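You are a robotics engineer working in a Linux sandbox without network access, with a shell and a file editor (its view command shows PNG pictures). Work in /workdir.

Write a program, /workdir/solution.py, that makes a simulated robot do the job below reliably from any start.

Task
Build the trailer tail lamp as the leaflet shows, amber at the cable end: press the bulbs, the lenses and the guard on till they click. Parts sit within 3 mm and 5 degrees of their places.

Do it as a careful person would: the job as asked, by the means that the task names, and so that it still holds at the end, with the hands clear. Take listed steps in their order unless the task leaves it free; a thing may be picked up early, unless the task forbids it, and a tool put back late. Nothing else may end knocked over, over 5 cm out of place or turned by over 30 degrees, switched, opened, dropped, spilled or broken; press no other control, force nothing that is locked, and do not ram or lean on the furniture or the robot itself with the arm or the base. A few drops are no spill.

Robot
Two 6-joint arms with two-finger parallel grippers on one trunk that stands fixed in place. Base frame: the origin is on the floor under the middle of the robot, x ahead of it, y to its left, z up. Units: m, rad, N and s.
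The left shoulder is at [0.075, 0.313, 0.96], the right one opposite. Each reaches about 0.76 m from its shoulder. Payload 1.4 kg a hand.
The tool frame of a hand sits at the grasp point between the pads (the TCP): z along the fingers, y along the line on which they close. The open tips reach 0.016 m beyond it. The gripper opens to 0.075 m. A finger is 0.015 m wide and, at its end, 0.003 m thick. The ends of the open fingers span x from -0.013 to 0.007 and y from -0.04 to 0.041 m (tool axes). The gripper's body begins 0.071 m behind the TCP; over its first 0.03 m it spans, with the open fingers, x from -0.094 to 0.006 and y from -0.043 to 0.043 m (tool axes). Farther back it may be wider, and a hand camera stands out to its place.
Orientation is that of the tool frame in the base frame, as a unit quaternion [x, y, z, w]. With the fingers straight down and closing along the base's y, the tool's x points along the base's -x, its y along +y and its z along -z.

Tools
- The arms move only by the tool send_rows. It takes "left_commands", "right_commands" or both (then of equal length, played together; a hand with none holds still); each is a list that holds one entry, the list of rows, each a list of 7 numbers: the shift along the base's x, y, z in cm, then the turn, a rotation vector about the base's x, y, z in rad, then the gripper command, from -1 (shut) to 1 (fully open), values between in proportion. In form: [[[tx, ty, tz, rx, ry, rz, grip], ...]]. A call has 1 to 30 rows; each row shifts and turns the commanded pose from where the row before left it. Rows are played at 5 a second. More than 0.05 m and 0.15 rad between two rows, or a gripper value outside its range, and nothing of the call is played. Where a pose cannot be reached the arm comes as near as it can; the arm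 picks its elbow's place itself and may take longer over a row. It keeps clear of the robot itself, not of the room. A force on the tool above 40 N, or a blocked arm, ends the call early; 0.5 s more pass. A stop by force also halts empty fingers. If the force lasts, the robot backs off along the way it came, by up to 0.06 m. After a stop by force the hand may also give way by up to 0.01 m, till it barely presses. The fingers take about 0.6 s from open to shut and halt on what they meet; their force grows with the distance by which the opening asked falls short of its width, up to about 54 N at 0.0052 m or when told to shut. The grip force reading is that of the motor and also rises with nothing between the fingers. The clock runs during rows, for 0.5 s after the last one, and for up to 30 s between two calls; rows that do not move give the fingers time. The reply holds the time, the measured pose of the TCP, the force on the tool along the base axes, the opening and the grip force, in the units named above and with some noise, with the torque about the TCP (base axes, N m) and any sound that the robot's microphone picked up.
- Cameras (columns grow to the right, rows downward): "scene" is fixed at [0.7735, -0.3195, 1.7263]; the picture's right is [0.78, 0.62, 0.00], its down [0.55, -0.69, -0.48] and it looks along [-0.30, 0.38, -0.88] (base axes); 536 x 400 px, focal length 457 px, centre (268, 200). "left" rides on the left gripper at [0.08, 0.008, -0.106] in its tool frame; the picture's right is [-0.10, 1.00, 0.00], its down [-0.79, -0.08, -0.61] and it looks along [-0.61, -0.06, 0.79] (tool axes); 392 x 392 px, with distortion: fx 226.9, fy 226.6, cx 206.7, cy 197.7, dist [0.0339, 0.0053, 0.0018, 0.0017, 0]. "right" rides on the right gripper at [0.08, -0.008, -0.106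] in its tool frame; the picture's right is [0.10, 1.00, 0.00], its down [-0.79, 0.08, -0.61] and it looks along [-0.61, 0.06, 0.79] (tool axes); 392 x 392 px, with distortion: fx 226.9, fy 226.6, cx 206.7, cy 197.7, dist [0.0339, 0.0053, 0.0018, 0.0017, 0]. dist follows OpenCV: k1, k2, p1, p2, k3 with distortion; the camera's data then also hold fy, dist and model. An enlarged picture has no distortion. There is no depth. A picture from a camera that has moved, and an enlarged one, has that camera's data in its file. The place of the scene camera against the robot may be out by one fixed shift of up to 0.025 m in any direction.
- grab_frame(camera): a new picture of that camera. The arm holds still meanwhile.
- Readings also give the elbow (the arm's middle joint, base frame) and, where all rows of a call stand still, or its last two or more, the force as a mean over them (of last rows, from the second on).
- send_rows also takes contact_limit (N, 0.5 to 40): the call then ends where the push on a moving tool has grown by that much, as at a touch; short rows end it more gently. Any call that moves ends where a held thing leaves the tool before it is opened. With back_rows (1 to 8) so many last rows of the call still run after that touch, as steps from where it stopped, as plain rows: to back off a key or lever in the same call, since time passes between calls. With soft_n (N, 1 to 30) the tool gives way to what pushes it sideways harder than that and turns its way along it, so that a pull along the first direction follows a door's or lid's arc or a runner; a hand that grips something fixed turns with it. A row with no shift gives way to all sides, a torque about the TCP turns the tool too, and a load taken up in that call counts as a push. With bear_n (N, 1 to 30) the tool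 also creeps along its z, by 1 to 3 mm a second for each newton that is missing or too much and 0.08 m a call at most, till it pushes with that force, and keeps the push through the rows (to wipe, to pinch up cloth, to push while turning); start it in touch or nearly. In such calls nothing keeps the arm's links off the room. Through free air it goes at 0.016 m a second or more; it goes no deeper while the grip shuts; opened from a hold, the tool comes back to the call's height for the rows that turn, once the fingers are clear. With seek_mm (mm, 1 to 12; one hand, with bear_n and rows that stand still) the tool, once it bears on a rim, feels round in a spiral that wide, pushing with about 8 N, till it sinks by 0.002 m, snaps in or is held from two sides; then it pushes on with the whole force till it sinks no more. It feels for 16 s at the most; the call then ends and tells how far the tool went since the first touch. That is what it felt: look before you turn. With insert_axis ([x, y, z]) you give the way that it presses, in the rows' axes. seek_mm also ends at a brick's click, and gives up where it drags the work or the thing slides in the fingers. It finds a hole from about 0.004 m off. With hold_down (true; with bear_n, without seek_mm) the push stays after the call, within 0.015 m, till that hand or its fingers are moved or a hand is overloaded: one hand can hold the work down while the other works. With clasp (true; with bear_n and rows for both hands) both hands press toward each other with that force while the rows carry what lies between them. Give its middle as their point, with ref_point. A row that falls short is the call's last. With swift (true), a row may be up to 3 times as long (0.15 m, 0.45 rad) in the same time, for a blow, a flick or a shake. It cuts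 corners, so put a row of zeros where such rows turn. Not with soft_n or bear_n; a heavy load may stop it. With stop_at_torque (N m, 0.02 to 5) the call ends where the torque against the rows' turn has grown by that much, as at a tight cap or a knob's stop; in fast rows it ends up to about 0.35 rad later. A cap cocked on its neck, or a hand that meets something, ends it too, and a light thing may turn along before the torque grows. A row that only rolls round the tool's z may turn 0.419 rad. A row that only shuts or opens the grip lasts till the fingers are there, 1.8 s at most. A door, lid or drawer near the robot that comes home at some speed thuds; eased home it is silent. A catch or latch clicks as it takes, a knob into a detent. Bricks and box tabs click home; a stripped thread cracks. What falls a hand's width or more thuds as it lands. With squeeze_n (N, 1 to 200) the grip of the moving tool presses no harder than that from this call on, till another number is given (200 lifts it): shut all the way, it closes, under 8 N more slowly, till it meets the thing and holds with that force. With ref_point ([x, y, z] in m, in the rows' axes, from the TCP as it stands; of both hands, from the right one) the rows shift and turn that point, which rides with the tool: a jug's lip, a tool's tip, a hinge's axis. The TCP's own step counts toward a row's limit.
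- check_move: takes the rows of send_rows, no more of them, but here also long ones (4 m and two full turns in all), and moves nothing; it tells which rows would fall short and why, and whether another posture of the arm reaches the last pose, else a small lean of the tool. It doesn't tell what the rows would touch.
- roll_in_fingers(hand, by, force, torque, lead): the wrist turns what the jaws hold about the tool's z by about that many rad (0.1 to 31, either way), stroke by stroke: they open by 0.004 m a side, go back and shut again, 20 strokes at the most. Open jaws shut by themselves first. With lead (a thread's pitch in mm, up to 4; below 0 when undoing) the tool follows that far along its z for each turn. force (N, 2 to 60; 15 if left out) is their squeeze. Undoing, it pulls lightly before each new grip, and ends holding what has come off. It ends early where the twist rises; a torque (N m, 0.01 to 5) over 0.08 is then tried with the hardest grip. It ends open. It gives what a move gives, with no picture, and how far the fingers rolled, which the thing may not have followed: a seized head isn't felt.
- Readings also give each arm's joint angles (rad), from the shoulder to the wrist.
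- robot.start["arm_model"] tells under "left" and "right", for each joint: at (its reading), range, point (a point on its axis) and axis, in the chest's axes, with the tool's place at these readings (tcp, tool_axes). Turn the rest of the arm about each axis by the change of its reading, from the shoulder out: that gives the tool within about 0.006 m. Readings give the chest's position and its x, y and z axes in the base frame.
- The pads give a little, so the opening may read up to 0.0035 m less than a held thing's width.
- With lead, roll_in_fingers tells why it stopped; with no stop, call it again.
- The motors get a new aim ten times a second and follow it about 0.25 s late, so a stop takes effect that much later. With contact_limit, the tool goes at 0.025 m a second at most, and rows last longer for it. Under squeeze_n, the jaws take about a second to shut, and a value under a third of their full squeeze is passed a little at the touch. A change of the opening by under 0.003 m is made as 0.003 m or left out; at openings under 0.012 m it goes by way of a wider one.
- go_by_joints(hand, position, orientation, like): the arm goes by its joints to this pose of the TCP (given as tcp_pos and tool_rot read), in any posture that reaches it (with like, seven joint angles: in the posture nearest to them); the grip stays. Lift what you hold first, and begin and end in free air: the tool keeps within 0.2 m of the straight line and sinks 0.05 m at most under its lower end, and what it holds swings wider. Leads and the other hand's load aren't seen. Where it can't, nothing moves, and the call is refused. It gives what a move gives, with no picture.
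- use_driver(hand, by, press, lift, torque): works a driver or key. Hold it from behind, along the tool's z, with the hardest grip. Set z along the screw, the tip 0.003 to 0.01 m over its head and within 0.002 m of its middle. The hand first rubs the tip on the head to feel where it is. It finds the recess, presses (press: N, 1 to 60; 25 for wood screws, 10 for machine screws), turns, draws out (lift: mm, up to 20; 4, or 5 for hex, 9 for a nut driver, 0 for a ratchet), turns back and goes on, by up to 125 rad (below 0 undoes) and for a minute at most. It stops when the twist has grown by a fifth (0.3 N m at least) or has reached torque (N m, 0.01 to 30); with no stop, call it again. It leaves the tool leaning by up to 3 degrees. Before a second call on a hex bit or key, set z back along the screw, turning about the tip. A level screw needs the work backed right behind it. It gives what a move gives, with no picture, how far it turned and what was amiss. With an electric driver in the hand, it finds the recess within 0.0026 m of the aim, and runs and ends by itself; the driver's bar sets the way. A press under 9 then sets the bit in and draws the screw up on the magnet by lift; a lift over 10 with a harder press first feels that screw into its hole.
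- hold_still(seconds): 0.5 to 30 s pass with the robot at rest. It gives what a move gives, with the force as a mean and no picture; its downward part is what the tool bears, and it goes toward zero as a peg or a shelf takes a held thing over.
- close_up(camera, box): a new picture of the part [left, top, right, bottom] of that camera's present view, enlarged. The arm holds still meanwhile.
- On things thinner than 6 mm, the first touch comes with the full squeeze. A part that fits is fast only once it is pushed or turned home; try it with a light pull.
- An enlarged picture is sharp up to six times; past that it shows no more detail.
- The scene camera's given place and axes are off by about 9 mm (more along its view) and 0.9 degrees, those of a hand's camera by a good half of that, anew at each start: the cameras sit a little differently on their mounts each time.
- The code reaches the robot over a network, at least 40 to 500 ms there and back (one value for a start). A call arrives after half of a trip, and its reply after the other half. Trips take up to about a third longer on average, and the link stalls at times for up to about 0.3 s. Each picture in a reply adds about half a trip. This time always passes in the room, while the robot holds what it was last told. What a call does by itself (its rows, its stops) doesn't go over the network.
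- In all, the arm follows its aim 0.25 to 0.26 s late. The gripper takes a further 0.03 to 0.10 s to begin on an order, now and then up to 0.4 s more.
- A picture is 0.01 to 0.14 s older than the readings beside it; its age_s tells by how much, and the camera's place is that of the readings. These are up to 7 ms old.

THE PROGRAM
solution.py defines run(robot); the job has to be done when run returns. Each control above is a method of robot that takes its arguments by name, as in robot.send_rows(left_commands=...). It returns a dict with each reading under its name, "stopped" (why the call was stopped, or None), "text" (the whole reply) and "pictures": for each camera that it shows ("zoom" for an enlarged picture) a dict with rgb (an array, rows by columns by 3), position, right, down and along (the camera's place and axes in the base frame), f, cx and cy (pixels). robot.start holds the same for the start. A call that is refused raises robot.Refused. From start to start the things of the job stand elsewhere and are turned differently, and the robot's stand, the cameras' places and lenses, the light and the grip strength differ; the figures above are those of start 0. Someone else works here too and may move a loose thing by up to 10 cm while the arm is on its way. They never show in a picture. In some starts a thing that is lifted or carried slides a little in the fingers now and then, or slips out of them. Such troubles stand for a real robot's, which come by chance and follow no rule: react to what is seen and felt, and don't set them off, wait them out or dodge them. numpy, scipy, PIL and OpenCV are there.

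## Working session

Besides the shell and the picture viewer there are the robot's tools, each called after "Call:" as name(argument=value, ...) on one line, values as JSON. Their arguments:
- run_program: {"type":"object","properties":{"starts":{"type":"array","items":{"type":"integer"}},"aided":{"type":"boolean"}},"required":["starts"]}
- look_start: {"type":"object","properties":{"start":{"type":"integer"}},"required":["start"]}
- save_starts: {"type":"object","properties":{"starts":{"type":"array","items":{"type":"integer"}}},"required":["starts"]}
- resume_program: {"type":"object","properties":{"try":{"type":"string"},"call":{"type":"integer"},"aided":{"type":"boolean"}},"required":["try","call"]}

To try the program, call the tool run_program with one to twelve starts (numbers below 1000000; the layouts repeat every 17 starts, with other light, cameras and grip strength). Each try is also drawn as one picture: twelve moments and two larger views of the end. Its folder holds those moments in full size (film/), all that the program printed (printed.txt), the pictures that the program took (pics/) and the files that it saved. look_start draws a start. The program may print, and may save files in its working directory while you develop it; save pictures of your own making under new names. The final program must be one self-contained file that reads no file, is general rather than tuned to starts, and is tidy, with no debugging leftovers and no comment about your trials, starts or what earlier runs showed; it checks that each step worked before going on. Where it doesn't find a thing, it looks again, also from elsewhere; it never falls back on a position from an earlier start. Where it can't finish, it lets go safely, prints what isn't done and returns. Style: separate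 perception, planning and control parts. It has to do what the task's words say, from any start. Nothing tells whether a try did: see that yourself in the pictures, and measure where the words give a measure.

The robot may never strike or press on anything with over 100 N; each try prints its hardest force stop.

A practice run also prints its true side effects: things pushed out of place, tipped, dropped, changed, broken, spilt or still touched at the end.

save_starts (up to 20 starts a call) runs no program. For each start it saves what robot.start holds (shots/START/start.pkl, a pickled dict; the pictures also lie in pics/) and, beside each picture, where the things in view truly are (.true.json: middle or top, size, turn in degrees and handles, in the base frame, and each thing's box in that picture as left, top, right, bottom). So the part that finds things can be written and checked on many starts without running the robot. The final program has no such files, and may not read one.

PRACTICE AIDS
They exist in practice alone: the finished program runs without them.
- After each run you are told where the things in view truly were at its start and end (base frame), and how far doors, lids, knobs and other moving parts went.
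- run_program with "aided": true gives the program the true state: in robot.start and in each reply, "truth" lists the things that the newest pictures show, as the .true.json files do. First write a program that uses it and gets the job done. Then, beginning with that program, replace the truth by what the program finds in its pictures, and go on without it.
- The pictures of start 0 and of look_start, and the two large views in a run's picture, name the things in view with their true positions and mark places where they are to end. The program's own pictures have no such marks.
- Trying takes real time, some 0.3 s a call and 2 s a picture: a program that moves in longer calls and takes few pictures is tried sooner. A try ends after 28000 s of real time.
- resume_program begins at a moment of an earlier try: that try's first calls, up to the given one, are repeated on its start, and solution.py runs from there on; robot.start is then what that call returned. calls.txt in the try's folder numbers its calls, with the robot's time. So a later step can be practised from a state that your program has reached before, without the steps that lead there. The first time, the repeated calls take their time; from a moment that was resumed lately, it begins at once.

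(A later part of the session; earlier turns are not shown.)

Call:
run_program(starts=[100,101,102,103,104,105,106,107,108,110])

```text
start 100: the program ran to its end; ended at 1567 s after 698 calls; force stops 0; side effects: none; picture: runs/046_start100/film.png
truly, at the start (base frame, m): tail lamp housing middle [0.409, 0.071, 0.757], turned 144.0 degrees; reflector middle [0.418, 0.296, 0.751], turned 87.0 degrees; reflector middle [0.211, 0.278, 0.751], turned -11.0 degrees; reflector middle [0.274, 0.47, 0.751], turned -96.0 degrees; reflector middle [0.3, 0.337, 0.751], turned -78.0 degrees; amber bulb middle [0.353, -0.144, 0.75], turned -101.0 degrees; amber lens middle [0.644, -0.146, 0.763], turned 127.0 degrees; clear bulb middle [0.184, 0.066, 0.75], turned 146.0 degrees; red lens middle [0.691, -0.25, 0.763], turned -166.0 degrees; clear bulb middle [0.562, -0.12, 0.75], turned 170.0 degrees; red lens middle [0.529, -0.192, 0.763], turned 150.0 degrees; clear bulb middle [0.256, -0.052, 0.75], turned -113.0 degrees; white lens middle [0.712, -0.096, 0.763], turned -55.0 degrees; stone guard middle [0.537, 0.117, 0.771], turned -48.0 degrees; leaflet middle [0.694, 0.199, 0.873], turned -41.0 degrees
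truly, at the end (base frame, m): tail lamp housing middle [0.41, 0.071, 0.757], turned 144.0 degrees; reflector middle [0.312, 0.143, 0.769], turned -132.0 degrees; amber lens middle [0.476, 0.023, 0.785], turned 128.0 degrees; clear bulb middle [0.311, 0.144, 0.778], turned 64.0 degrees; red lens middle [0.366, 0.103, 0.785], turned 166.0 degrees; red lens middle [0.421, 0.063, 0.785], turned 33.0 degrees; white lens middle [0.311, 0.144, 0.785], turned 36.0 degrees; stone guard middle [0.394, 0.083, 0.789], turned 144.0 degrees; end cover middle [-0.226, 0.7, 0.755], turned -45.0 degrees; carb cleaner can middle [0.255, 0.834, 0.838], turned -36.0 degrees; solenoid plunger middle [-0.202, 0.852, 0.77], turned -45.0 degrees
Setback: the bulb did not go into its seat
Setback: the lens is not where it was
The lamp is built.

start 101: the program ran to its end; ended at 2081 s after 756 calls; force stops 0; side effects: none; picture: runs/046_start101/film.png
truly, at the start (base frame, m): tail lamp housing middle [0.386, 0.069, 0.757], turned -48.0 degrees; reflector middle [0.196, 0.088, 0.751], turned -40.0 degrees; reflector middle [0.49, 0.25, 0.751], turned -157.0 degrees; reflector middle [0.208, 0.351, 0.751], turned -148.0 degrees; reflector middle [0.269, 0.288, 0.751], turned -35.0 degrees; amber bulb middle [0.302, -0.078, 0.75], turned -117.0 degrees; amber lens middle [0.635, -0.248, 0.763], turned -119.0 degrees; clear bulb middle [0.246, 0.016, 0.75], turned 117.0 degrees; red lens middle [0.738, -0.206, 0.763], turned -2.0 degrees; clear bulb middle [0.497, -0.143, 0.75], turned -138.0 degrees; red lens middle [0.593, -0.086, 0.763], turned 85.0 degrees; clear bulb middle [0.273, -0.038, 0.75], turned -95.0 degrees; white lens middle [0.693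, -0.036, 0.763], turned 77.0 degrees; stone guard middle [0.489, 0.117, 0.771], turned -50.0 degrees; leaflet middle [0.655, 0.313, 0.873], turned -40.0 degrees
truly, at the end (base frame, m): tail lamp housing middle [0.386, 0.069, 0.757], turned -48.0 degrees; reflector middle [0.468, -0.021, 0.769], turned 30.0 degrees; amber lens middle [0.331, 0.13, 0.785], turned 37.0 degrees; clear bulb middle [0.468, -0.021, 0.778], turned 179.0 degrees; red lens middle [0.422, 0.029, 0.785], turned 100.0 degrees; red lens middle [0.377, 0.079, 0.785], turned 178.0 degrees; white lens middle [0.468, -0.021, 0.785], turned 164.0 degrees; stone guard middle [0.399, 0.054, 0.789], turned -48.0 degrees; end cover middle [-0.226, 0.7, 0.755], turned -45.0 degrees; carb cleaner can middle [0.255, 0.834, 0.838], turned -36.0 degrees; solenoid plunger middle [-0.202, 0.852, 0.77], turned -45.0 degrees
Setback: the bulb did not go into its seat
The lamp is built.

start 102: the program ran to its end; ended at 1760 s after 735 calls; force stops 0; side effects: none; picture: runs/046_start102/film.png
truly, at the start (base frame, m): tail lamp housing middle [0.447, 0.146, 0.757], turned -47.0 degrees; reflector middle [0.525, 0.489, 0.751], turned -58.0 degrees; reflector middle [0.284, 0.591, 0.751], turned 8.0 degrees; reflector middle [0.408, 0.361, 0.751], turned 56.0 degrees; reflector middle [0.35, 0.416, 0.751], turned 67.0 degrees; amber bulb middle [0.365, 0.027, 0.75], turned 163.0 degrees; amber lens middle [0.645, -0.171, 0.763], turned -83.0 degrees; clear bulb middle [0.271, 0.19, 0.75], turned -65.0 degrees; red lens middle [0.739, -0.074, 0.763], turned 46.0 degrees; clear bulb middle [0.389, -0.02, 0.75], turned -113.0 degrees; red lens middle [0.65, -0.053, 0.763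], turned -137.0 degrees; clear bulb middle [0.303, 0.08, 0.75], turned 131.0 degrees; white lens middle [0.682, 0.059, 0.763], turned -64.0 degrees; stone guard middle [0.542, 0.213, 0.771], turned 143.0 degrees
truly, at the end (base frame, m): tail lamp housing middle [0.447, 0.146, 0.757], turned -47.0 degrees; reflector middle [0.53, 0.057, 0.769], turned -81.0 degrees; amber lens middle [0.391, 0.206, 0.785], turned -34.0 degrees; clear bulb middle [0.531, 0.057, 0.778], turned 142.0 degrees; red lens middle [0.484, 0.107, 0.785], turned 113.0 degrees; red lens middle [0.437, 0.156, 0.785], turned -100.0 degrees; white lens middle [0.531, 0.057, 0.785], turned -105.0 degrees; stone guard middle [0.461, 0.132, 0.789], turned 133.0 degrees; end cover middle [-0.191, 0.806, 0.755], turned -45.0 degrees
Setback: the lens did not go into its seat
Setback: the right arm does not reach that far
The lamp is built.

start 103: the program ran to its end; ended at 1542 s after 727 calls; force stops 0; side effects: none; picture: runs/046_start103/film.png
truly, at the start (base frame, m): tail lamp housing middle [0.38, -0.26, 0.757], turned -90.0 degrees; reflector middle [0.611, -0.034, 0.751], turned -84.0 degrees; reflector middle [0.495, 0.183, 0.751], turned 17.0 degrees; reflector middle [0.385, 0.023, 0.751], turned -139.0 degrees; reflector middle [0.546, 0.043, 0.751], turned -126.0 degrees; amber bulb middle [0.221, -0.308, 0.75], turned 55.0 degrees; amber lens middle [0.269, -0.526, 0.763], turned 44.0 degrees; clear bulb middle [0.292, -0.164, 0.75], turned -170.0 degrees; red lens middle [0.394, -0.639, 0.763], turned 19.0 degrees; clear bulb middle [0.252, -0.443, 0.75], turned -70.0 degrees; red lens middle [0.405, -0.537, 0.763], turned 84.0 degrees;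 clear bulb middle [0.199, -0.215, 0.75], turned 89.0 degrees; white lens middle [0.533, -0.516, 0.763], turned -148.0 degrees; stone guard middle [0.501, -0.304, 0.771], turned 94.0 degrees; end cover middle [0.385, 0.655, 0.755], turned -90.0 degrees
truly, at the end (base frame, m): tail lamp housing middle [0.381, -0.26, 0.757], turned -90.0 degrees; reflector middle [0.38, -0.314, 0.769], turned 163.0 degrees; reflector middle [0.38, -0.381, 0.769], turned -115.0 degrees; reflector middle [0.38, -0.246, 0.769], turned 93.0 degrees; amber bulb middle [0.381, -0.178, 0.778], turned 142.0 degrees; amber lens middle [0.381, -0.178, 0.785], turned 77.0 degrees; clear bulb middle [0.381, -0.382, 0.778], turned 140.0 degrees; red lens middle [0.381, -0.314, 0.785], turned 58.0 degrees; red lens middle [0.381, -0.246, 0.785], turned 109.0 degrees; white lens middle [0.381, -0.382, 0.785], turned -103.0 degrees; stone guard middle [0.381, -0.28, 0.789], turned 90.0 degrees
The lamp is built.

start 104: the program ran to its end; ended at 1933 s after 908 calls; force stops 0; side effects: none; picture: runs/046_start104/film.png
truly, at the start (base frame, m): tail lamp housing middle [0.462, 0.031, 0.757], turned -39.0 degrees; reflector middle [0.498, 0.253, 0.751], turned -170.0 degrees; reflector middle [0.27, 0.227, 0.751], turned 33.0 degrees; reflector middle [0.403, 0.344, 0.751], turned 153.0 degrees; reflector middle [0.205, 0.407, 0.751], turned 121.0 degrees; amber bulb middle [0.346, -0.14, 0.75], turned -71.0 degrees; amber lens middle [0.665, -0.339, 0.763], turned 102.0 degrees; clear bulb middle [0.244, -0.031, 0.75], turned -76.0 degrees; red lens middle [0.792, -0.136, 0.763], turned 136.0 degrees; clear bulb middle [0.512, -0.184, 0.75], turned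 163.0 degrees; red lens middle [0.64, -0.14, 0.763], turned -73.0 degrees; clear bulb middle [0.405, -0.033, 0.75], turned 37.0 degrees; white lens middle [0.701, 0.052, 0.763], turned -4.0 degrees; stone guard middle [0.545, 0.098, 0.771], turned -45.0 degrees
truly, at the end (base frame, m): tail lamp housing middle [0.462, 0.031, 0.757], turned -39.0 degrees; reflector middle [0.557, -0.047, 0.769], turned 25.0 degrees; amber lens middle [0.399, 0.083, 0.785], turned 129.0 degrees; red lens middle [0.504, -0.004, 0.785], turned -138.0 degrees; red lens middle [0.452, 0.039, 0.785], turned 6.0 degrees; clear bulb middle [0.557, -0.047, 0.778], turned 159.0 degrees; white lens middle [0.557, -0.047, 0.785], turned 24.0 degrees; stone guard middle [0.478, 0.018, 0.789], turned -39.0 degrees; solenoid plunger middle [-0.166, 0.817, 0.77], turned -45.0 degrees; carb cleaner can middle [0.29, 0.799, 0.838], turned -36.0 degrees; brake cleaner can middle [0.21, 0.896, 0.838], turned -50.0 degrees
Setback: the bulb did not go into its seat
Setback: the bulb did not go into its seat
Setback: the bulb did not go into its seat
Setback: the lens did not go into its seat
Setback: the lens did not go into its seat
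Setback: the lens did not go into its seat
Setback: the lens did not go into its seat
Setback: the lens did not go into its seat
The lamp is built.

start 105: the program ran to its end; ended at 1503 s after 717 calls; force stops 0; side effects: none; picture: runs/046_start105/film.png
truly, at the start (base frame, m): tail lamp housing middle [0.437, -0.334, 0.757], turned -89.0 degrees; reflector middle [0.422, -0.063, 0.751], turned 160.0 degrees; reflector middle [0.636, -0.255, 0.751], turned 92.0 degrees; reflector middle [0.638, -0.048, 0.751], turned -80.0 degrees; reflector middle [0.59, -0.138, 0.751], turned 6.0 degrees; amber bulb middle [0.275, -0.327, 0.75], turned -18.0 degrees; amber lens middle [0.306, -0.578, 0.763], turned -20.0 degrees; clear bulb middle [0.3, -0.134, 0.75], turned 143.0 degrees; red lens middle [0.619, -0.704, 0.763], turned 175.0 degrees; clear bulb middle [0.345, -0.517, 0.75], turned -44.0 degrees; red lens middle [0.466, -0.602, 0.763], turned -74.0 degrees; clear bulb middle [0.261, -0.264, 0.75], turned 89.0 degrees; white lens middle [0.606, -0.597, 0.763], turned 7.0 degrees; stone guard middle [0.54, -0.386, 0.771], turned -88.0 degrees
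truly, at the end (base frame, m): tail lamp housing middle [0.436, -0.334, 0.757], turned -89.0 degrees; reflector middle [0.438, -0.455, 0.769], turned 28.0 degrees; amber bulb middle [0.435, -0.252, 0.778], turned 105.0 degrees; amber lens middle [0.435, -0.252, 0.785], turned -148.0 degrees; red lens middle [0.437, -0.388, 0.785], turned -80.0 degrees; clear bulb middle [0.439, -0.456, 0.778], turned -13.0 degrees; red lens middle [0.436, -0.32, 0.785], turned 131.0 degrees; clear bulb middle [0.437, -0.388, 0.778], turned 142.0 degrees; white lens middle [0.439, -0.456, 0.785], turned -38.0 degrees; stone guard middle [0.437, -0.354, 0.789], turned -89.0 degrees
Setback: the lens did not go into its seat
Setback: the lens did not go into its seat
Setback: the lens did not go into its seat
The lamp is built.

start 106: the program ran to its end; ended at 1640 s after 690 calls; force stops 0; side effects: none; picture: runs/046_start106/film.png
truly, at the start (base frame, m): tail lamp housing middle [0.384, -0.283, 0.757], turned -84.0 degrees; reflector middle [0.501, 0.16, 0.751], turned -48.0 degrees; reflector middle [0.374, -0.057, 0.751], turned 100.0 degrees; reflector middle [0.473, 0.039, 0.751], turned -111.0 degrees; reflector middle [0.556, 0.077, 0.751], turned 80.0 degrees; amber bulb middle [0.205, -0.314, 0.75], turned 155.0 degrees; amber lens middle [0.318, -0.561, 0.763], turned 180.0 degrees; clear bulb middle [0.237, -0.071, 0.75], turned 108.0 degrees; red lens middle [0.486, -0.566, 0.763], turned 94.0 degrees; clear bulb middle [0.238, -0.43, 0.75], turned -65.0 degrees; red lens middle [0.524, -0.399, 0.763], turned -71.0 degrees; clear bulb middle [0.206, -0.263, 0.75], turned 113.0 degrees; white lens middle [0.62, -0.473, 0.763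], turned 154.0 degrees; stone guard middle [0.516, -0.195, 0.771], turned -80.0 degrees
truly, at the end (base frame, m): tail lamp housing middle [0.384, -0.283, 0.757], turned -84.0 degrees; reflector middle [0.396, -0.404, 0.769], turned -172.0 degrees; reflector middle [0.376, -0.201, 0.769], turned -34.0 degrees; reflector middle [0.382, -0.269, 0.769], turned 163.0 degrees; reflector middle [0.39, -0.337, 0.769], turned -42.0 degrees; amber bulb middle [0.376, -0.201, 0.778], turned 119.0 degrees; amber lens middle [0.376, -0.201, 0.785], turned 53.0 degrees; red lens middle [0.39, -0.336, 0.785], turned 147.0 degrees; clear bulb middle [0.39, -0.336, 0.778], turned 113.0 degrees; red lens middle [0.383, -0.269, 0.785], turned -41.0 degrees; clear bulb middle [0.397, -0.404, 0.778], turned 68.0 degrees; white lens middle [0.397, -0.404, 0.785], turned 88.0 degrees; stone guard middle [0.386, -0.303, 0.789], turned -84.0 degrees
Setback: the reflector is not where it was
The lamp is built.

start 107: the program ran to its end; ended at 1743 s after 843 calls; force stops 0; side effects: none; picture: runs/046_start107/film.png
truly, at the start (base frame, m): tail lamp housing middle [0.43, -0.26, 0.757], turned -90.0 degrees; reflector middle [0.455, 0.118, 0.751], turned 71.0 degrees; reflector middle [0.475, -0.011, 0.751], turned 131.0 degrees; reflector middle [0.573, 0.06, 0.751], turned 157.0 degrees; reflector middle [0.305, -0.074, 0.751], turned 159.0 degrees; amber bulb middle [0.363, -0.326, 0.751], turned -26.0 degrees; amber lens middle [0.369, -0.629, 0.763], turned 131.0 degrees; clear bulb middle [0.365, -0.188, 0.75], turned -16.0 degrees; red lens middle [0.507, -0.501, 0.763], turned -47.0 degrees; clear bulb middle [0.317, -0.458, 0.75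], turned -63.0 degrees; red lens middle [0.404, -0.514, 0.763], turned -94.0 degrees; clear bulb middle [0.261, -0.242, 0.75], turned -143.0 degrees; white lens middle [0.628, -0.526, 0.763], turned 118.0 degrees; stone guard middle [0.577, -0.206, 0.771], turned -112.0 degrees
truly, at the end (base frame, m): tail lamp housing middle [0.431, -0.26, 0.757], turned -90.0 degrees; reflector middle [0.431, -0.313, 0.769], turned -97.0 degrees; reflector middle [0.432, -0.246, 0.769], turned -3.0 degrees; reflector middle [0.43, -0.382, 0.769], turned 11.0 degrees; reflector middle [0.432, -0.177, 0.769], turned 1.0 degrees; amber bulb middle [0.432, -0.178, 0.778], turned 46.0 degrees; amber lens middle [0.432, -0.178, 0.785], turned 1.0 degrees; clear bulb middle [0.431, -0.382, 0.778], turned 112.0 degrees; red lens middle [0.431, -0.314, 0.785], turned -53.0 degrees; clear bulb middle [0.431, -0.314, 0.778], turned 113.0 degrees; red lens middle [0.431, -0.246, 0.785], turned 122.0 degrees; clear bulb middle [0.431, -0.246, 0.778], turned 100.0 degrees; white lens middle [0.431, -0.382, 0.785], turned 36.0 degrees; stone guard middle [0.431, -0.28, 0.789], turned -90.0 degrees
Setback: the right hand does not come to rest where it should
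Setback: the right arm was stopped: out of reach
The lamp is built.

start 108: the program ran to its end; ended at 4784 s after 1117 calls; force stops 0; side effects: tl bulb0 broken; picture: runs/046_start108/film.png
truly, at the start (base frame, m): tail lamp housing middle [0.453, -0.281, 0.757], turned -91.0 degrees; reflector middle [0.542, 0.063, 0.751], turned 173.0 degrees; reflector middle [0.379, 0.114, 0.751], turned -119.0 degrees; reflector middle [0.461, 0.085, 0.751], turned 173.0 degrees; reflector middle [0.292, -0.023, 0.751], turned 10.0 degrees; amber bulb middle [0.315, -0.308, 0.765], turned -90.0 degrees; amber lens middle [0.346, -0.608, 0.763], turned 41.0 degrees; clear bulb middle [0.35, -0.244, 0.75], turned -152.0 degrees; red lens middle [0.573, -0.681, 0.763], turned -171.0 degrees; clear bulb middle [0.312, -0.46, 0.75], turned 174.0 degrees; red lens middle [0.461, -0.625, 0.763], turned 35.0 degrees; clear bulb middle [0.315, -0.252, 0.765], turned -90.0 degrees; white lens middle [0.593, -0.513, 0.763], turned 131.0 degrees; stone guard middle [0.581, -0.283, 0.771], turned 105.0 degrees
truly, at the end (base frame, m): tail lamp housing middle [0.453, -0.281, 0.757], turned -91.0 degrees; reflector middle [0.451, -0.403, 0.769], turned 33.0 degrees; reflector middle [0.453, -0.266, 0.769], turned 43.0 degrees; reflector middle [0.453, -0.334, 0.769], turned 16.0 degrees; reflector middle [0.454, -0.199, 0.769], turned -149.0 degrees; amber bulb middle [-4.515, 1.145, -60.011], turned 118.0 degrees; amber lens middle [0.346, -0.608, 0.763], turned 41.0 degrees; clear bulb middle [0.35, -0.244, 0.75], turned -152.0 degrees; red lens middle [0.573, -0.681, 0.763], turned -171.0 degrees; clear bulb middle [0.312, -0.46, 0.75], turned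 174.0 degrees; red lens middle [0.461, -0.625, 0.763], turned 35.0 degrees; clear bulb middle [0.315, -0.252, 0.765], turned -91.0 degrees; white lens middle [0.593, -0.513, 0.763], turned 131.0 degrees; stone guard middle [0.581, -0.283, 0.771], turned 105.0 degrees
Setback: the right arm was stopped: stopped in row 7 (right hand): the held thing left the tool; the commanded pose is now the measured one
Setback: no bulb for this place can be taken
Setback: no bulb for this place can be taken
Setback: no bulb for this place can be taken
Setback: no bulb for this place can be taken
Setback: no bulb for this place can be taken
Setback: no bulb for this place can be taken
Setback: no bulb for this place can be taken
Setback: no bulb for this place can be taken
Setback: no bulb for this place can be taken
Setback: no bulb for this place can be taken
Not done: amber bulb, clear bulb, clear bulb, clear bulb, amber lens, red lens, red lens, clear lens, guard

start 110: the program ran to its end; ended at 655 s after 270 calls; force stops 0; side effects: none; picture: runs/046_start110/film.png
truly, at the start (base frame, m): tail lamp housing middle [0.38, 0.24, 0.757], turned -90.0 degrees; reflector middle [0.191, 0.29, 0.751], turned -20.0 degrees; reflector middle [0.459, 0.506, 0.751], turned -19.0 degrees; reflector middle [0.572, 0.391, 0.751], turned 17.0 degrees; reflector middle [0.446, 0.595, 0.751], turned 39.0 degrees; amber bulb middle [0.265, 0.192, 0.765], turned -90.0 degrees; amber lens middle [0.437, -0.143, 0.763], turned -120.0 degrees; clear bulb middle [0.304, 0.311, 0.75], turned -66.0 degrees; red lens middle [0.633, -0.183, 0.763], turned -4.0 degrees; clear bulb middle [0.314, 0.115, 0.75], turned -8.0 degrees; red lens middle [0.483, 0.053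, 0.763], turned -71.0 degrees; clear bulb middle [0.265, 0.248, 0.765], turned -90.0 degrees; white lens middle [0.602, -0.088, 0.763], turned -26.0 degrees; stone guard middle [0.493, 0.269, 0.771], turned 90.0 degrees; leaflet middle [0.757, 0.3, 0.873], turned -89.0 degrees
truly, at the end (base frame, m): tail lamp housing middle [0.38, 0.24, 0.757], turned -90.0 degrees; reflector middle [0.379, 0.254, 0.769], turned -85.0 degrees; reflector middle [0.381, 0.186, 0.769], turned -69.0 degrees; reflector middle [0.381, 0.322, 0.769], turned -39.0 degrees; amber bulb middle [0.265, 0.192, 0.765], turned -90.0 degrees; amber lens middle [0.437, -0.143, 0.763], turned -120.0 degrees; clear bulb middle [0.304, 0.311, 0.75], turned -66.0 degrees; red lens middle [0.391, -0.011, 0.763], turned 40.0 degrees; clear bulb middle [0.314, 0.115, 0.75], turned -8.0 degrees; red lens middle [0.483, 0.053, 0.763], turned -71.0 degrees; clear bulb middle [0.265, 0.248, 0.765], turned -90.0 degrees; white lens middle [0.602, -0.088, 0.763], turned -26.0 degrees; stone guard middle [0.493, 0.269, 0.771], turned 90.0 degrees
Setback: the reflector is not where it was
Setback: no reflector for this place can be taken
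Setback: no reflector for this place can be taken
Setback: no reflector for this place can be taken
Setback: no reflector for this place can be taken
Setback: no reflector for this place can be taken
Setback: no reflector for this place can be taken
Setback: no reflector for this place can be taken
Setback: no reflector for this place can be taken
Setback: no reflector for this place can be taken
Setback: no reflector for this place can be taken
Not done: reflector, amber bulb, clear bulb, clear bulb, clear bulb, amber lens, red lens, red lens, clear lens, guard
```

View /workdir/runs/046_start108/film.png

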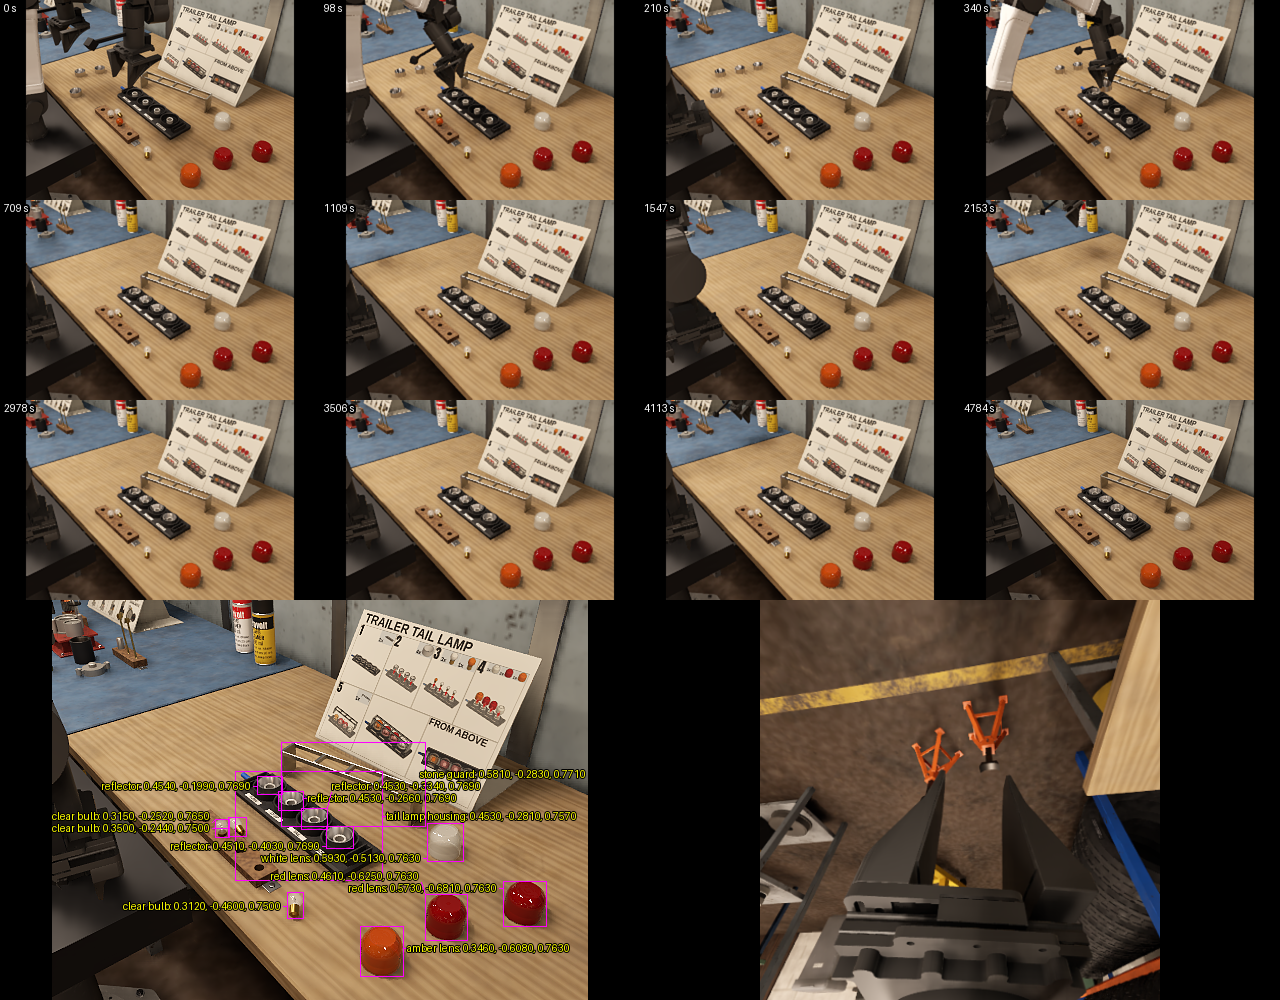

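View /workdir/runs/046_start110/film.png

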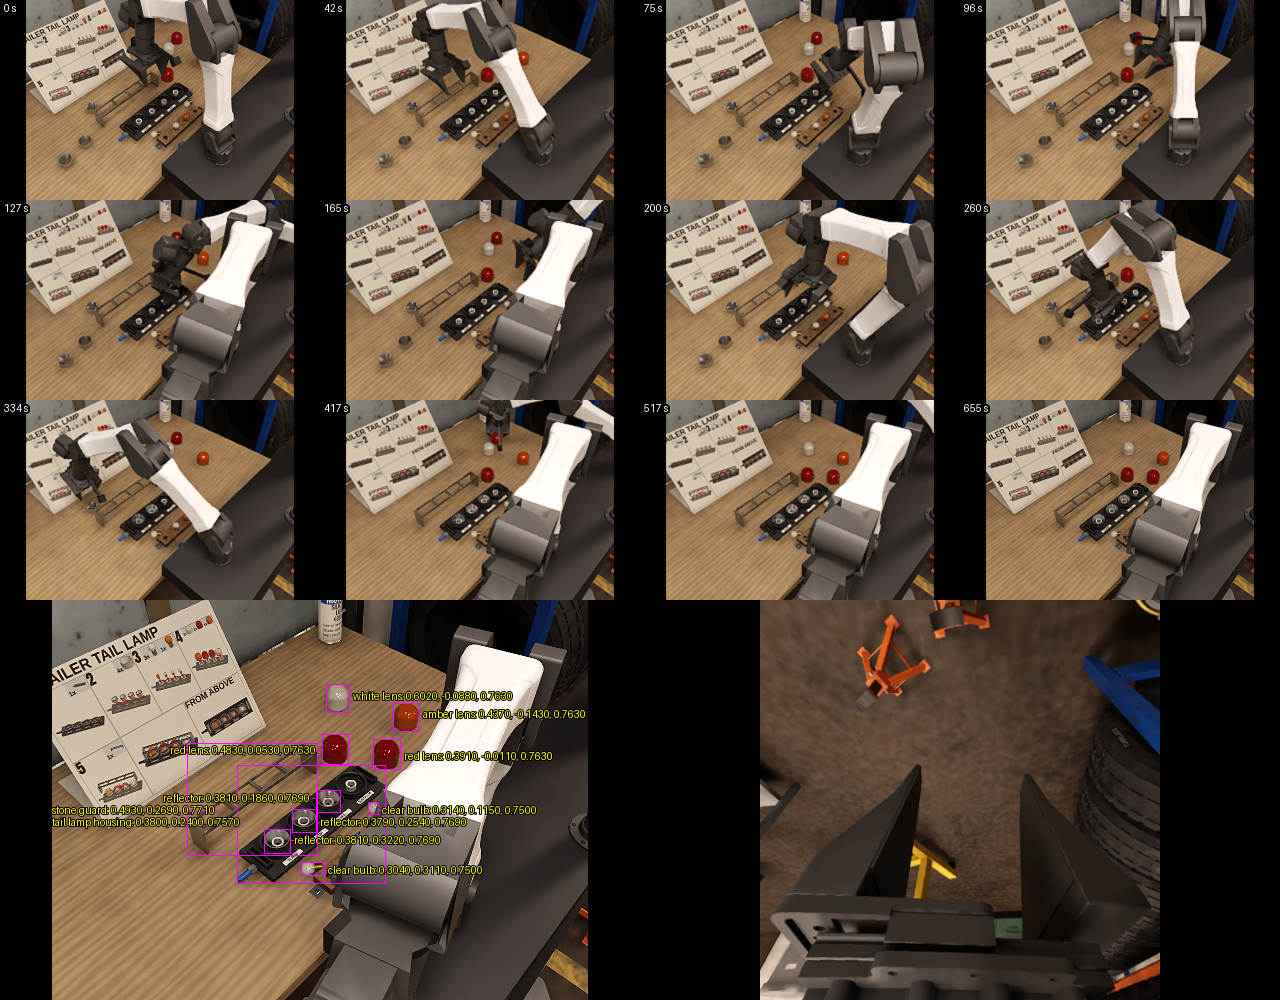

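```bash
cd /workdir && cat dev/tr.sh; cat dev/sum.sh; grep -n -i "rack\|block" src/*.py | head -30; grep -n "Setback\|left the tool" runs/046_start108/trace.txt | head; grep -n "Setback" runs/046_start110/trace.txt | head -3
```

```text
#!/bin/bash
# tr.sh run from to : compact trace
awk -v a=${2:-0} -v b=${3:-99999} '$1>=a && $1<=b' /workdir/runs/$1/trace.txt | sed -E 's/ +/ /g; s/np.float64//; s/array//; s/ creep [0-9.]+//; s/\[ /[/g; s/\. / /g; s/\.\]/]/g; s/(search \[[^]]*\]).*\| miss/\1 miss/' | grep -v "TEXT ..stops so far[^,]*, the hardest at [0-9]* N..$" | uniq | cut -c1-${W:-170}
#!/bin/bash
# sum.sh RUNNUMBER : one line per start
for d in /workdir/runs/$1_start*; do echo "${d##*_start} snaps $(grep -c 'heard: snap' $d/trace.txt) $(grep TEXT $d/trace.txt | grep -v "\['heard: snap'\]" | sed 's/  */ /g' | cut -c1-90 | tr '\n' ';') | $(grep -E '!!!' $d/trace.txt | sed 's/!!! //; s/SETBACK the//; s/  */ /g; s/\[.*//' | cut -c1-40 | tr '\n' ';')"; done
src/p3b_shapes.py:113:class Block(Shape):
src/p3b_shapes.py:114:    """The cork block for the bulbs. Its origin is on the bench under its middle; x runs along it."""
src/p3b_shapes.py:115:    name, middle, size = "block", (0, 0, 0.018), 0.13
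src/p3c_parts.py:59:    rests = (pose(at=UP * (Block.HOLE_FLOOR - FOOT)), *lying(RADIUS, LEAN, 24))
src/p3c_parts.py:111:HOUSING, BLOCK, LEAFLET = Housing(), Block(), Leaflet()
src/p3d_bench.py:9:         (REFLECTOR, ""): 4, (BLOCK, ""): 1, (BULB, "amber"): 1, (BULB, "clear"): 3}
src/p3d_bench.py:119:        self.loose = []     # also the leaflet and the block
src/p3d_bench.py:154:        return [thing for thing in self.loose if thing.shape not in (LEAFLET, BLOCK)
src/p3d_bench.py:171:        """Notes that a part has to be found anew. The block is sought anew along with a bulb."""
src/p3d_bench.py:174:        self.loose = [thing for thing in self.loose if thing is not part and (thing.shape, part.shape) != (BLOCK, BULB)]
src/p3d_bench.py:183:            if shape is BULB and not self.stock(BLOCK):
src/p3d_bench.py:222:            x, y, _ = apply(inverse(self.stock(BLOCK)[0].pose), poses[0, :3, 3])
src/p3d_bench.py:223:            poses = poses[:1] if np.hypot(np.subtract(Block.HOLES, x), y).min() < 0.009 else poses[1:]
src/p4b_planner.py:305:            if not hints and shape in (LEAFLET, GUARD, BLOCK, BULB):
src/p5a_arm.py:14:class Blocked(Setback):
src/p5a_arm.py:145:                raise Blocked(f"something is in the way of the {self.side} hand")
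src/p5b_scout.py:8:    """Takes one arm at a time about the bench, and keeps track of what stands where."""
src/p5c_fitter.py:64:            for part in self.bench.parts_near(self.move.tcp[:3, 3], 0.17) if isinstance(setback, Blocked) else []:
src/p5c_fitter.py:91:            self.scout.hunt([shape, BLOCK] if shape is BULB else [shape])
src/p5c_fitter.py:93:            self.scout.hunt(shapes + [BLOCK] * (BULB in shapes), most_looks=6)
src/p5c_fitter.py:173:            raise (Blocked if above > 0.008 else Setback)(f"the fingers missed the {part.shape.name}")
src/p5c_fitter.py:215:            raise Blocked(f"the place for the {part.shape.name} is taken")
243: 205       TEXT ['stopped in row 7 (right hand): the held thing left the tool; the commanded pose is now the measured one']
244: 205 !!! SETBACK the right arm was stopped: stopped in row 7 (right hand): the held thing left the tool; the commanded pose is now the measured one
```

```bash
cd /workdir && cat src/p5c_fitter.py src/p6_job.py
```

```text
# ======================================================================================================
# Control, 3: handling the parts
# ======================================================================================================

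class Fitter:
    """Brings one part after the other to its seat. Each step ends early if what it sees calls for a new plan."""
    MOST_STEPS, MOST_REPEATS = 50, 10
    NUDGES = (0, 0, 0.0012, -0.0012, 0.0022, -0.0022)   # of the aim, towards the camera's side, after each refusal
    APPROACH = 0.028        # the height above a grip at which the hand is lined up

    def __init__(self, scout):
        self.scout, self.bench, self.planner = scout, scout.bench, scout.planner
        self.move = None        # the last one begun
        self.placed = None      # the part that is on its seat but not yet known to be home
        self.clicks = 0         # how many had been heard when it went in
        self.refusals = 0       # how often the present part would not go in
        self.replans = 0        # how often a plan was given up since the fingers last shut or opened

    @property
    def carrier(self):
        return next((arm for arm in self.scout.arms.values() if arm.load), None)

    def fit(self, shape, colour, x):
        """Fits a part at x along the housing; tells whether it is home."""
        method, setbacks, doubts, self.refusals = METHODS[shape], Counter(), 0, 0
        seat, release = pose(at=(x, 0, method.seat)), pose(at=(x, 0, method.release))
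        for _ in range(self.MOST_STEPS):
            try:
                arm = self.carrier
                if arm and (arm.load.part.shape, arm.load.part.colour) != (shape, colour):
                    self.set_aside(arm)
                elif arm:
                    self.deliver(arm, seat, release)
                elif self.placed is None:
                    self.fetch(shape, colour, release)
                    doubts = 0
                elif doubts >= 2:
                    self.take_back(shifted(self.placed.pose, 0.003 * UP))
                else:
                    home = self.press(seat) if method.presses else self.inspect(seat)
                    if home:
                        self.placed = None
                        return True
                    doubts += home is not None
            except Setback as setback:
                self.recover(setback)
                setbacks[str(setback)] += 1
                if max(setbacks.values()) >= self.MOST_REPEATS:
                    break
        return False

    def recover(self, setback):
        print("Setback:", setback)
        arm = self.carrier
        if arm and arm.width < arm.load.hold.width - 0.004 and (arm.load.part.shape is not BULB or arm.width < 0.019):
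            arm.load.part.pose = arm.tcp @ inverse(arm.load.tcp)
            self.bench.lose(arm.load.part)
            arm.load = None
            arm.open(FULL_OPENING / 2)
        elif self.move:
            self.planner.failures.append((self.move.side, self.move.tcp))
            for part in self.bench.parts_near(self.move.tcp[:3, 3], 0.17) if isinstance(setback, Blocked) else []:
                self.bench.lose(part)
        self.move = None

    def strayed(self, planned, found, distance, angle):
        """Whether a pose is too far from its plan. The more plans were given up, the more is put up with."""
        too_far = np.greater(gap(planned, found), np.multiply((distance, angle), max(1, self.replans / 2))).any()
        self.replans += too_far
        return too_far

    def hover(self, move):
        """Takes the move's arm to its place above the work; None if it had to be calibrated instead."""
        arm = self.scout.arms[move.side]
        if not arm.model.ready:
            return self.scout.calibrate(arm)
        self.move = move
        self.scout.travel(arm, arm.model.joints(lifted(arm.model, move.tcp, RISE)))
        if self.scout.guard_has_moved(arm):
            self.move = None
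            raise Setback("the guard has been moved")
        return arm

    def fetch(self, shape, colour, release):
        """Takes a part of this kind; or, if none can be had as it stands, does something about that."""
        bench, planner = self.bench, self.planner
        shapes = [part.shape for part in bench.lost]
        if not bench.stock(shape, colour) or shape in shapes:
            self.scout.hunt([shape, BLOCK] if shape is BULB else [shape])
        if bench.searches < 8:
            self.scout.hunt(shapes + [BLOCK] * (BULB in shapes), most_looks=6)
        goal, stock = bench.housing.pose @ release, bench.stock(shape, colour)
        on_seat = bench.parts_near(goal[:3, 3], 0.03)
        parts = [part for part in on_seat if part in stock] or stock
        choice = planner.remove([part for part in on_seat if part not in stock]) or planner.fetch(parts, goal)
        dragging = shape is LENS and (choice is None or choice[1].cost > Planner.RELAY + 2) and planner.drag(parts)
        if dragging:
            return self.drag(*dragging)
        choice = choice or planner.clear_away(parts)
        if choice is None:
            for part in parts:
                bench.lose(part, refuted=True)
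            raise Setback(f"no {shape.name} for this place can be taken")
        part, move = choice
        arm = self.hover(move)
        if arm:
            arm.open(move.hold.opening)
            tcp = self.line_up(arm, part, move, 0.001)
            if tcp is not None:
                self.grasp(arm, part, move.hold, tcp)

    def line_up(self, arm, part, move, tolerance):
        """Brings the hand above a part, by eye. Gives its working pose; None if the plan no longer fits."""
        planned, aim = part.pose, None
        for _ in range(4):
            if self.scout.is_hidden(arm, part):
                break
            seen = self.scout.look_at(arm, part)
            if seen is None or seen.colour != part.colour:
                self.bench.lose(part, refuted=seen is None)
                raise Setback(f"the {part.shape.name} is not where it was")
            part.pose = at_rest(part.shape, seen.pose)
            if self.strayed(planned, part.pose, 0.006, 0.12):
                return None
            tcp = seen.pose @ inverse(planned) @ move.tcp
            if aim is not None and gap(tcp, aim)[0] < 1.5 * tolerance:
                return tcp
            aim = tcp
            arm.settle(aim, self.APPROACH, FINGERTIPS, tolerance)
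        if aim is None:
            raise Setback(f"the {part.shape.name} is hidden from this side")
        return aim

    def drag(self, lens, move, shift):
        """Draws a lens nearer, a little at a time, for as long as it is seen to follow the fingers."""
        arm = self.hover(move)
        if arm is None:
            return
        arm.shut(40)
        tcp = self.line_up(arm, lens, move, 0.0025)
        if tcp is None:
            return
        arm.glide(tcp, self.APPROACH, -0.003, step=0.003)
        for _ in range(3):
            arm.drag(tcp, shift / 3)
            tcp, before = shifted(tcp, shift / 3), lens.pose
            lens.pose = shifted(before, shift / 6)
            seen = self.scout.look_at(arm, lens, 0.02)
            lens.pose = at_rest(LENS, seen.pose) if seen else lens.pose
            follows = seen is not None and gap(lens.pose, before)[0] > 0.007
            if not follows:
                break
        arm.glide(tcp, 0, RISE)
        self.replans = 0
        if not follows:
            raise Setback("the lens does not follow the fingers")

    def grasp(self, arm, part, held, tcp):
        method, self.replans = METHODS[part.shape], 0
        sideways, above = arm.lower(tcp, self.APPROACH, 0, FINGERTIPS)
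        if sideways < (0.005 if part.shape is LENS else 0.003) and above < 0.003:
            arm.send([shifted(arm.command, 0.004 * UP)])
            arm.shut(6 if part.shape is BULB and held not in method.holds else method.squeeze)
            if (0.02 if part.shape is BULB else held.width - 0.004) < arm.width < held.width + 0.003:
                self.bench.loose.remove(part)
                arm.load = Load(part, held, held.tcp @ inverse(tcp) @ arm.tcp, held in method.holds)
            else:
                arm.open(held.opening)
        arm.glide(tcp, 0.004, RISE)
        if arm.load is None:
            raise (Blocked if above > 0.008 else Setback)(f"the fingers missed the {part.shape.name}")
        self.scout.look_in_hand(arm)

    def deliver(self, arm, seat, release):
        load, goal = arm.load, self.bench.housing.pose @ release
        if arm.width < 0.003:
            raise Setback(f"the {load.part.shape.name} is no longer in the hand")
        put = self.planner.put(arm.side, load.part, load.hold, goal)
        if not load.firm or put.cost > Planner.RELAY + 2:
            relay = self.planner.lay_down(arm.side, load.part, load.hold, goal)
            if relay:
                return self.lay_down(relay)
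        if put.cost < np.inf and load.refusals < 4:
            return self.insert(put, seat)
        self.set_aside(arm)

    def set_aside(self, arm):
        move = self.planner.set_aside(arm.side, arm.load.part, arm.load.hold)
        if move is None:
            raise Setback(f"there is no place to put the {arm.load.part.shape.name}")
        self.lay_down(move)

    def let_go(self, arm, tcp, may_lift=False):
        """Opens the hand and takes it up from a working pose. Fingers that are too low could open against a rim."""
        arm.relax()
        height = 0.0
        while may_lift and height < 0.02 and arm.miss(tcp, FINGERTIPS)[1] < -0.001:
            arm.glide(tcp, height, height + 0.003)
            height += 0.003
        arm.open(arm.load.hold.opening if arm.miss(tcp, FINGERTIPS)[1] > -0.0025 else arm.width + 0.005)
        arm.load, self.replans = None, 0
        arm.glide(tcp, max(height, 0.004), RISE)

    def lay_down(self, move):
        arm = self.hover(move)
        self.scout.look_in_hand(arm)
        part, tcp = arm.load.part, move.part @ arm.load.tcp
        if self.strayed(move.tcp, tcp, 0.006, 0.2):
            return
        arm.settle(tcp, 0.015, FINGERTIPS, 0.002)
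        if arm.lower(tcp, 0.015, -0.001, FINGERTIPS)[1] > 0.01:
            arm.glide(tcp, 0.004, RISE)
            raise Blocked(f"the place for the {part.shape.name} is taken")
        part.pose = at_rest(part.shape, move.part)
        self.bench.loose.append(part)
        self.let_go(arm, tcp)

    def insert(self, move, seat):
        place = inverse(self.bench.housing.pose) @ move.part
        arm = self.hover(move)
        housing = self.scout.look_at_housing(arm)
        if housing is None:
            return
        load, shape, aim = arm.load, arm.load.part.shape, None
        method, nudge = METHODS[shape], self.NUDGES[self.refusals % len(self.NUDGES)]
        goal = shifted(housing @ place, nudge * unit(move.tcp[:3, 0] * (1, 1, 0)))
        entry = method.entry - method.release
        for _ in range(3):
            self.scout.look_in_hand(arm)
            tcp, feet = goal @ load.tcp, apply(inverse(load.tcp), shape.feet)
            if self.strayed(move.tcp, tcp, 0.01, 0.2):
                return
            if aim is not None and np.abs(apply(aim, feet) - apply(tcp, feet))[:, :2].max() < 0.0012:
                break
            aim = tcp
            arm.settle(tcp, entry, feet, 0.0012 if shape is GUARD else 0.0007)
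        self.clicks = self.heard()
        entered = np.less(arm.lower(aim, entry, 0, apply(inverse(aim) @ goal, shape.feet), 0.003), (0.005, 0.0025)).all()
        if entered:
            self.scout.look_in_hand(arm)
            entered = arm.miss(goal @ load.tcp, apply(inverse(load.tcp), shape.feet))[0] < 0.005
        if not entered and self.heard() == self.clicks:
            self.refusals, load.refusals, load.measured = self.refusals + 1, load.refusals + 1, False
            arm.glide(aim, 0, RISE)
            raise Setback(f"the {shape.name} did not go into its seat")
        self.placed, load.part.pose = load.part, self.bench.housing.pose @ seat
        self.bench.fitted.append((load.part, seat))
        self.let_go(arm, aim, may_lift=self.heard() == self.clicks)

    def heard(self):
        return sum(arm.clicks for arm in self.scout.arms.values())

    def inspect(self, seat):
        """Whether the placed part is seen to sit on its seat; None if the housing had to be found anew."""
        arm = self.scout.arms[self.move.side] if self.move else next(a for a in self.scout.arms.values() if a.model.ready)
        housing = self.scout.look_at_housing(arm)
        if housing is None:
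            return None
        seen = self.scout.look_at(arm, self.placed, 0.008)
        return seen is not None and gap(seen.pose, housing @ seat)[0] < 0.005

    def press(self, seat):
        """Presses on the placed part with shut fingers. Whether it clicked; None if nothing was pressed."""
        if self.heard() > self.clicks:
            return True
        move = self.planner.press(self.placed)
        if move is None:
            raise Setback(f"no hand can press the {self.placed.shape.name}")
        place = inverse(self.bench.housing.pose) @ move.tcp
        arm = self.hover(move)
        housing = arm and self.scout.look_at_housing(arm)
        if housing is None:
            return None
        if self.placed.shape is BULB:
            seen = self.scout.look_in_well(arm, self.placed, housing @ seat)
            if seen[2, 2] < 0.97:
                self.take_back(seen)
                raise Setback("the bulb leans in its socket")
        tcp = housing @ place
        arm.shut(40)
        arm.settle(tcp, 0.014, FINGERTIPS, 0.0008)
        arm.glide(tcp, 0.014, -0.003, step=0.003)
        arm.push(tcp, apply(inverse(move.hold.tcp), UP * self.placed.shape.solids[-1].high[2]))
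        arm.glide(tcp, 0, RISE, step=0.008)
        return self.heard() > self.clicks

    def take_back(self, m):
        """Counts a part that will not go home as loose again, in this pose, to be taken and put anew."""
        self.bench.fitted.pop()
        self.bench.loose.append(self.placed)
        self.placed.pose, self.placed, self.move = m, None, None

    def finish(self):
        """Lays down what is still held and takes both hands clear."""
        for _ in range(4):
            if self.carrier:
                self.set_aside(self.carrier)
        for arm in self.scout.arms.values():
            self.scout.park(arm)


# ======================================================================================================
# The job
# ======================================================================================================

# The leaflet's steps, each with its parts' colours and places from the cable end on.
STEPS = [(REFLECTOR, [("", x) for x in Housing.WELLS]),
         (BULB, list(zip(("amber", "clear", "clear", "clear"), Housing.WELLS))),
         (LENS, list(zip(("amber", "red", "red", "clear"), Housing.WELLS))),
         (GUARD, [("", 0.0)])]


def persist(step, tries=3):
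    """Takes a step till it meets no setback; tells whether it came to that."""
    for _ in range(tries):
        try:
            step()
            return True
        except Setback as setback:
            print("Setback:", setback)
    return False


def run(robot):
    scout = Scout(robot)
    fitter = Fitter(scout)
    to_do = [(shape, colour, x) for shape, parts in STEPS for colour, x in parts]
    if persist(scout.survey):
        for arm in sorted(scout.arms.values(), key=lambda arm: flat_distance(ARM_FOOT[arm.side], scout.bench.housing.middle)):
            persist(lambda: scout.calibrate(arm), tries=2)
        persist(lambda: scout.hunt([shape for shape, _ in STOCK]))
        while to_do and fitter.fit(*to_do[0]):
            to_do.pop(0)
    persist(fitter.finish)
    if to_do:
        print("Not done:", ", ".join(f"{colour} {shape.name}".strip() for shape, colour, _ in to_do))
    else:
        print("The lamp is built.")
```

```bash
cd /workdir && dev/sum.sh 046; W=200 dev/tr.sh 046_start108 185 215
```

```text
100 snaps 9  |  341 bulb did not go into its seat; 445 LOST lens ; 445 lens is not where it was;
101 snaps 9  |  302 bulb did not go into its seat;
102 snaps 9  |  524 lens did not go into its seat; 616 right arm does not reach that far;
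103 snaps 9  | 
104 snaps 9  |  231 bulb did not go into its seat; 297 bulb did not go into its seat; 382 bulb did not go into its seat; 637 lens did not go into its seat; 714 lens did not go into its seat; 723 lens did not go into its seat; 733 lens did not go into its seat; 745 lens did not go into its seat;
105 snaps 9  |  561 lens did not go into its seat; 571 lens did not go into its seat; 581 lens did not go into its seat;
106 snaps 9  |  117 LOST reflector ; 117 reflector is not where it was;
107 snaps 9  670 TEXT ["right hand out of reach, approached as far as the arm can: row 2 (row 2: the a; |  445 LOST guard ; 574 LOST guard ; 590 LOST guard ; 612 LOST guard ; 630 right hand does not come to rest wh; 644 LOST guard ; 666 LOST guard ; 670 right arm was stopped: out of reach;
108 snaps 0  205 TEXT ['stopped in row 7 (right hand): the held thing left the tool; the commanded pos; 206 TEXT ['heard: crash']; |  205 right arm was stopped: stopped in r; 205 LOST bulb ; 296 SETBACK no bulb for this place can ; 393 SETBACK no bulb for this place can ; 486 SETBACK no bulb for this place can ; 571 SETBACK no bulb for this place can ; 665 SETBACK no bulb for this place can ; 756 SETBACK no bulb for this place can ; 843 SETBACK no bulb for this place can ; 936 SETBACK no bulb for this place can ;1025 SETBACK no bulb for this place can ;1115 SETBACK no bulb for this place can ;
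110 snaps 0  |  196 LOST reflector ; 196 reflector is not where it was; 213 LOST reflector ; 213 SETBACK no reflector for this place; 223 LOST reflector ; 223 SETBACK no reflector for this place; 233 LOST reflector ; 233 SETBACK no reflector for this place; 238 LOST reflector ; 238 SETBACK no reflector for this place; 243 LOST reflector ; 243 SETBACK no reflector for this place; 248 LOST reflector ; 248 SETBACK no reflector for this place; 253 LOST reflector ; 253 SETBACK no reflector for this place; 258 LOST reflector ; 258 SETBACK no reflector for this place; 264 LOST reflector ; 264 SETBACK no reflector for this place; 269 LOST reflector ; 269 SETBACK no reflector for this place;
 191 miss 0.4/-2.0 0.5/-1.9 0.7/-1.6 1.1/-1.5 1.2/-1.2 1.6/-0.8 1.6/-0.8
 191 fit housing sup 0.79 q 0.33 [0.1 0 -0.6] [-4 2 -0]
 192 fit reflector sup 0.93 q 0.84 [-0.7 0.3 1.4] [-5 2 0]
 192 inspect True
 192 === FIT bulb amber -0.102 t=506
 192 FETCH right cost 0.0 tilt 15 az 45 at [312 -320 773] w 24
 196 fit bulb sup 0.79 q 0.74 [1.1 0.7 0.1] [-8 0 3]
 196 fit bulb sup 0.79 q 0.74 [-6.3 -8.5 -0.1] [-10 1 12]
 196 fit bulb sup 0.77 q 0.74 [-2.7 -4 0.3] [-8 2 12]
 196 fit bulb sup 0.77 q 0.73 [4.8 5.2 0.4] [-8 1 14]
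 196 fit bulb sup 0.77 q 0.73 [8.6 9.9 0.4] [-8 2 -0]
 198 miss 0.8/1.6 |
 198 fit bulb sup 0.73 q 0.69 [0.1 0.3 0 ] [-4 1 30]
 198 fit bulb sup 0.74 q 0.70 [-7.4 -8.7 -0.3] [-4 1 30]
 198 fit bulb sup 0.74 q 0.70 [-3.6 -4.2 -0.2] [-3 0 30]
 198 fit bulb sup 0.73 q 0.70 [3.9 4.9 0 ] [-5 1 26]
 198 fit bulb sup 0.73 q 0.70 [7.7 9.4 0.1] [-4 0 29]
 202 miss v 0.9/1.1 1.3/-0.1 1.3/-0.1
 202 shut 22.8
 204 fit bulb sup 0.85 q 0.80 [0.4 -0.3 1.1] [-48 -22 1]
 204 in hand [1.7 -0.1 0.8 -56.9 -22.2 10.5]
 204 PUT right cost 0.0 tilt 15 az -81 at [454 -213 794] w 24
 205 TEXT ['stopped in row 7 (right hand): the held thing left the tool; the commanded pose is now the measured one']
 205 !!! SETBACK the right arm was stopped: stopped in row 7 (right hand): the held thing left the tool; the commanded pose is now the measured one
 205 !!! LOST bulb [317.8 -308.7 867.4]
 206 TEXT ['heard: crash']
 211 search [337 -317 760] miss ['bulbamber'] cpu 18
```

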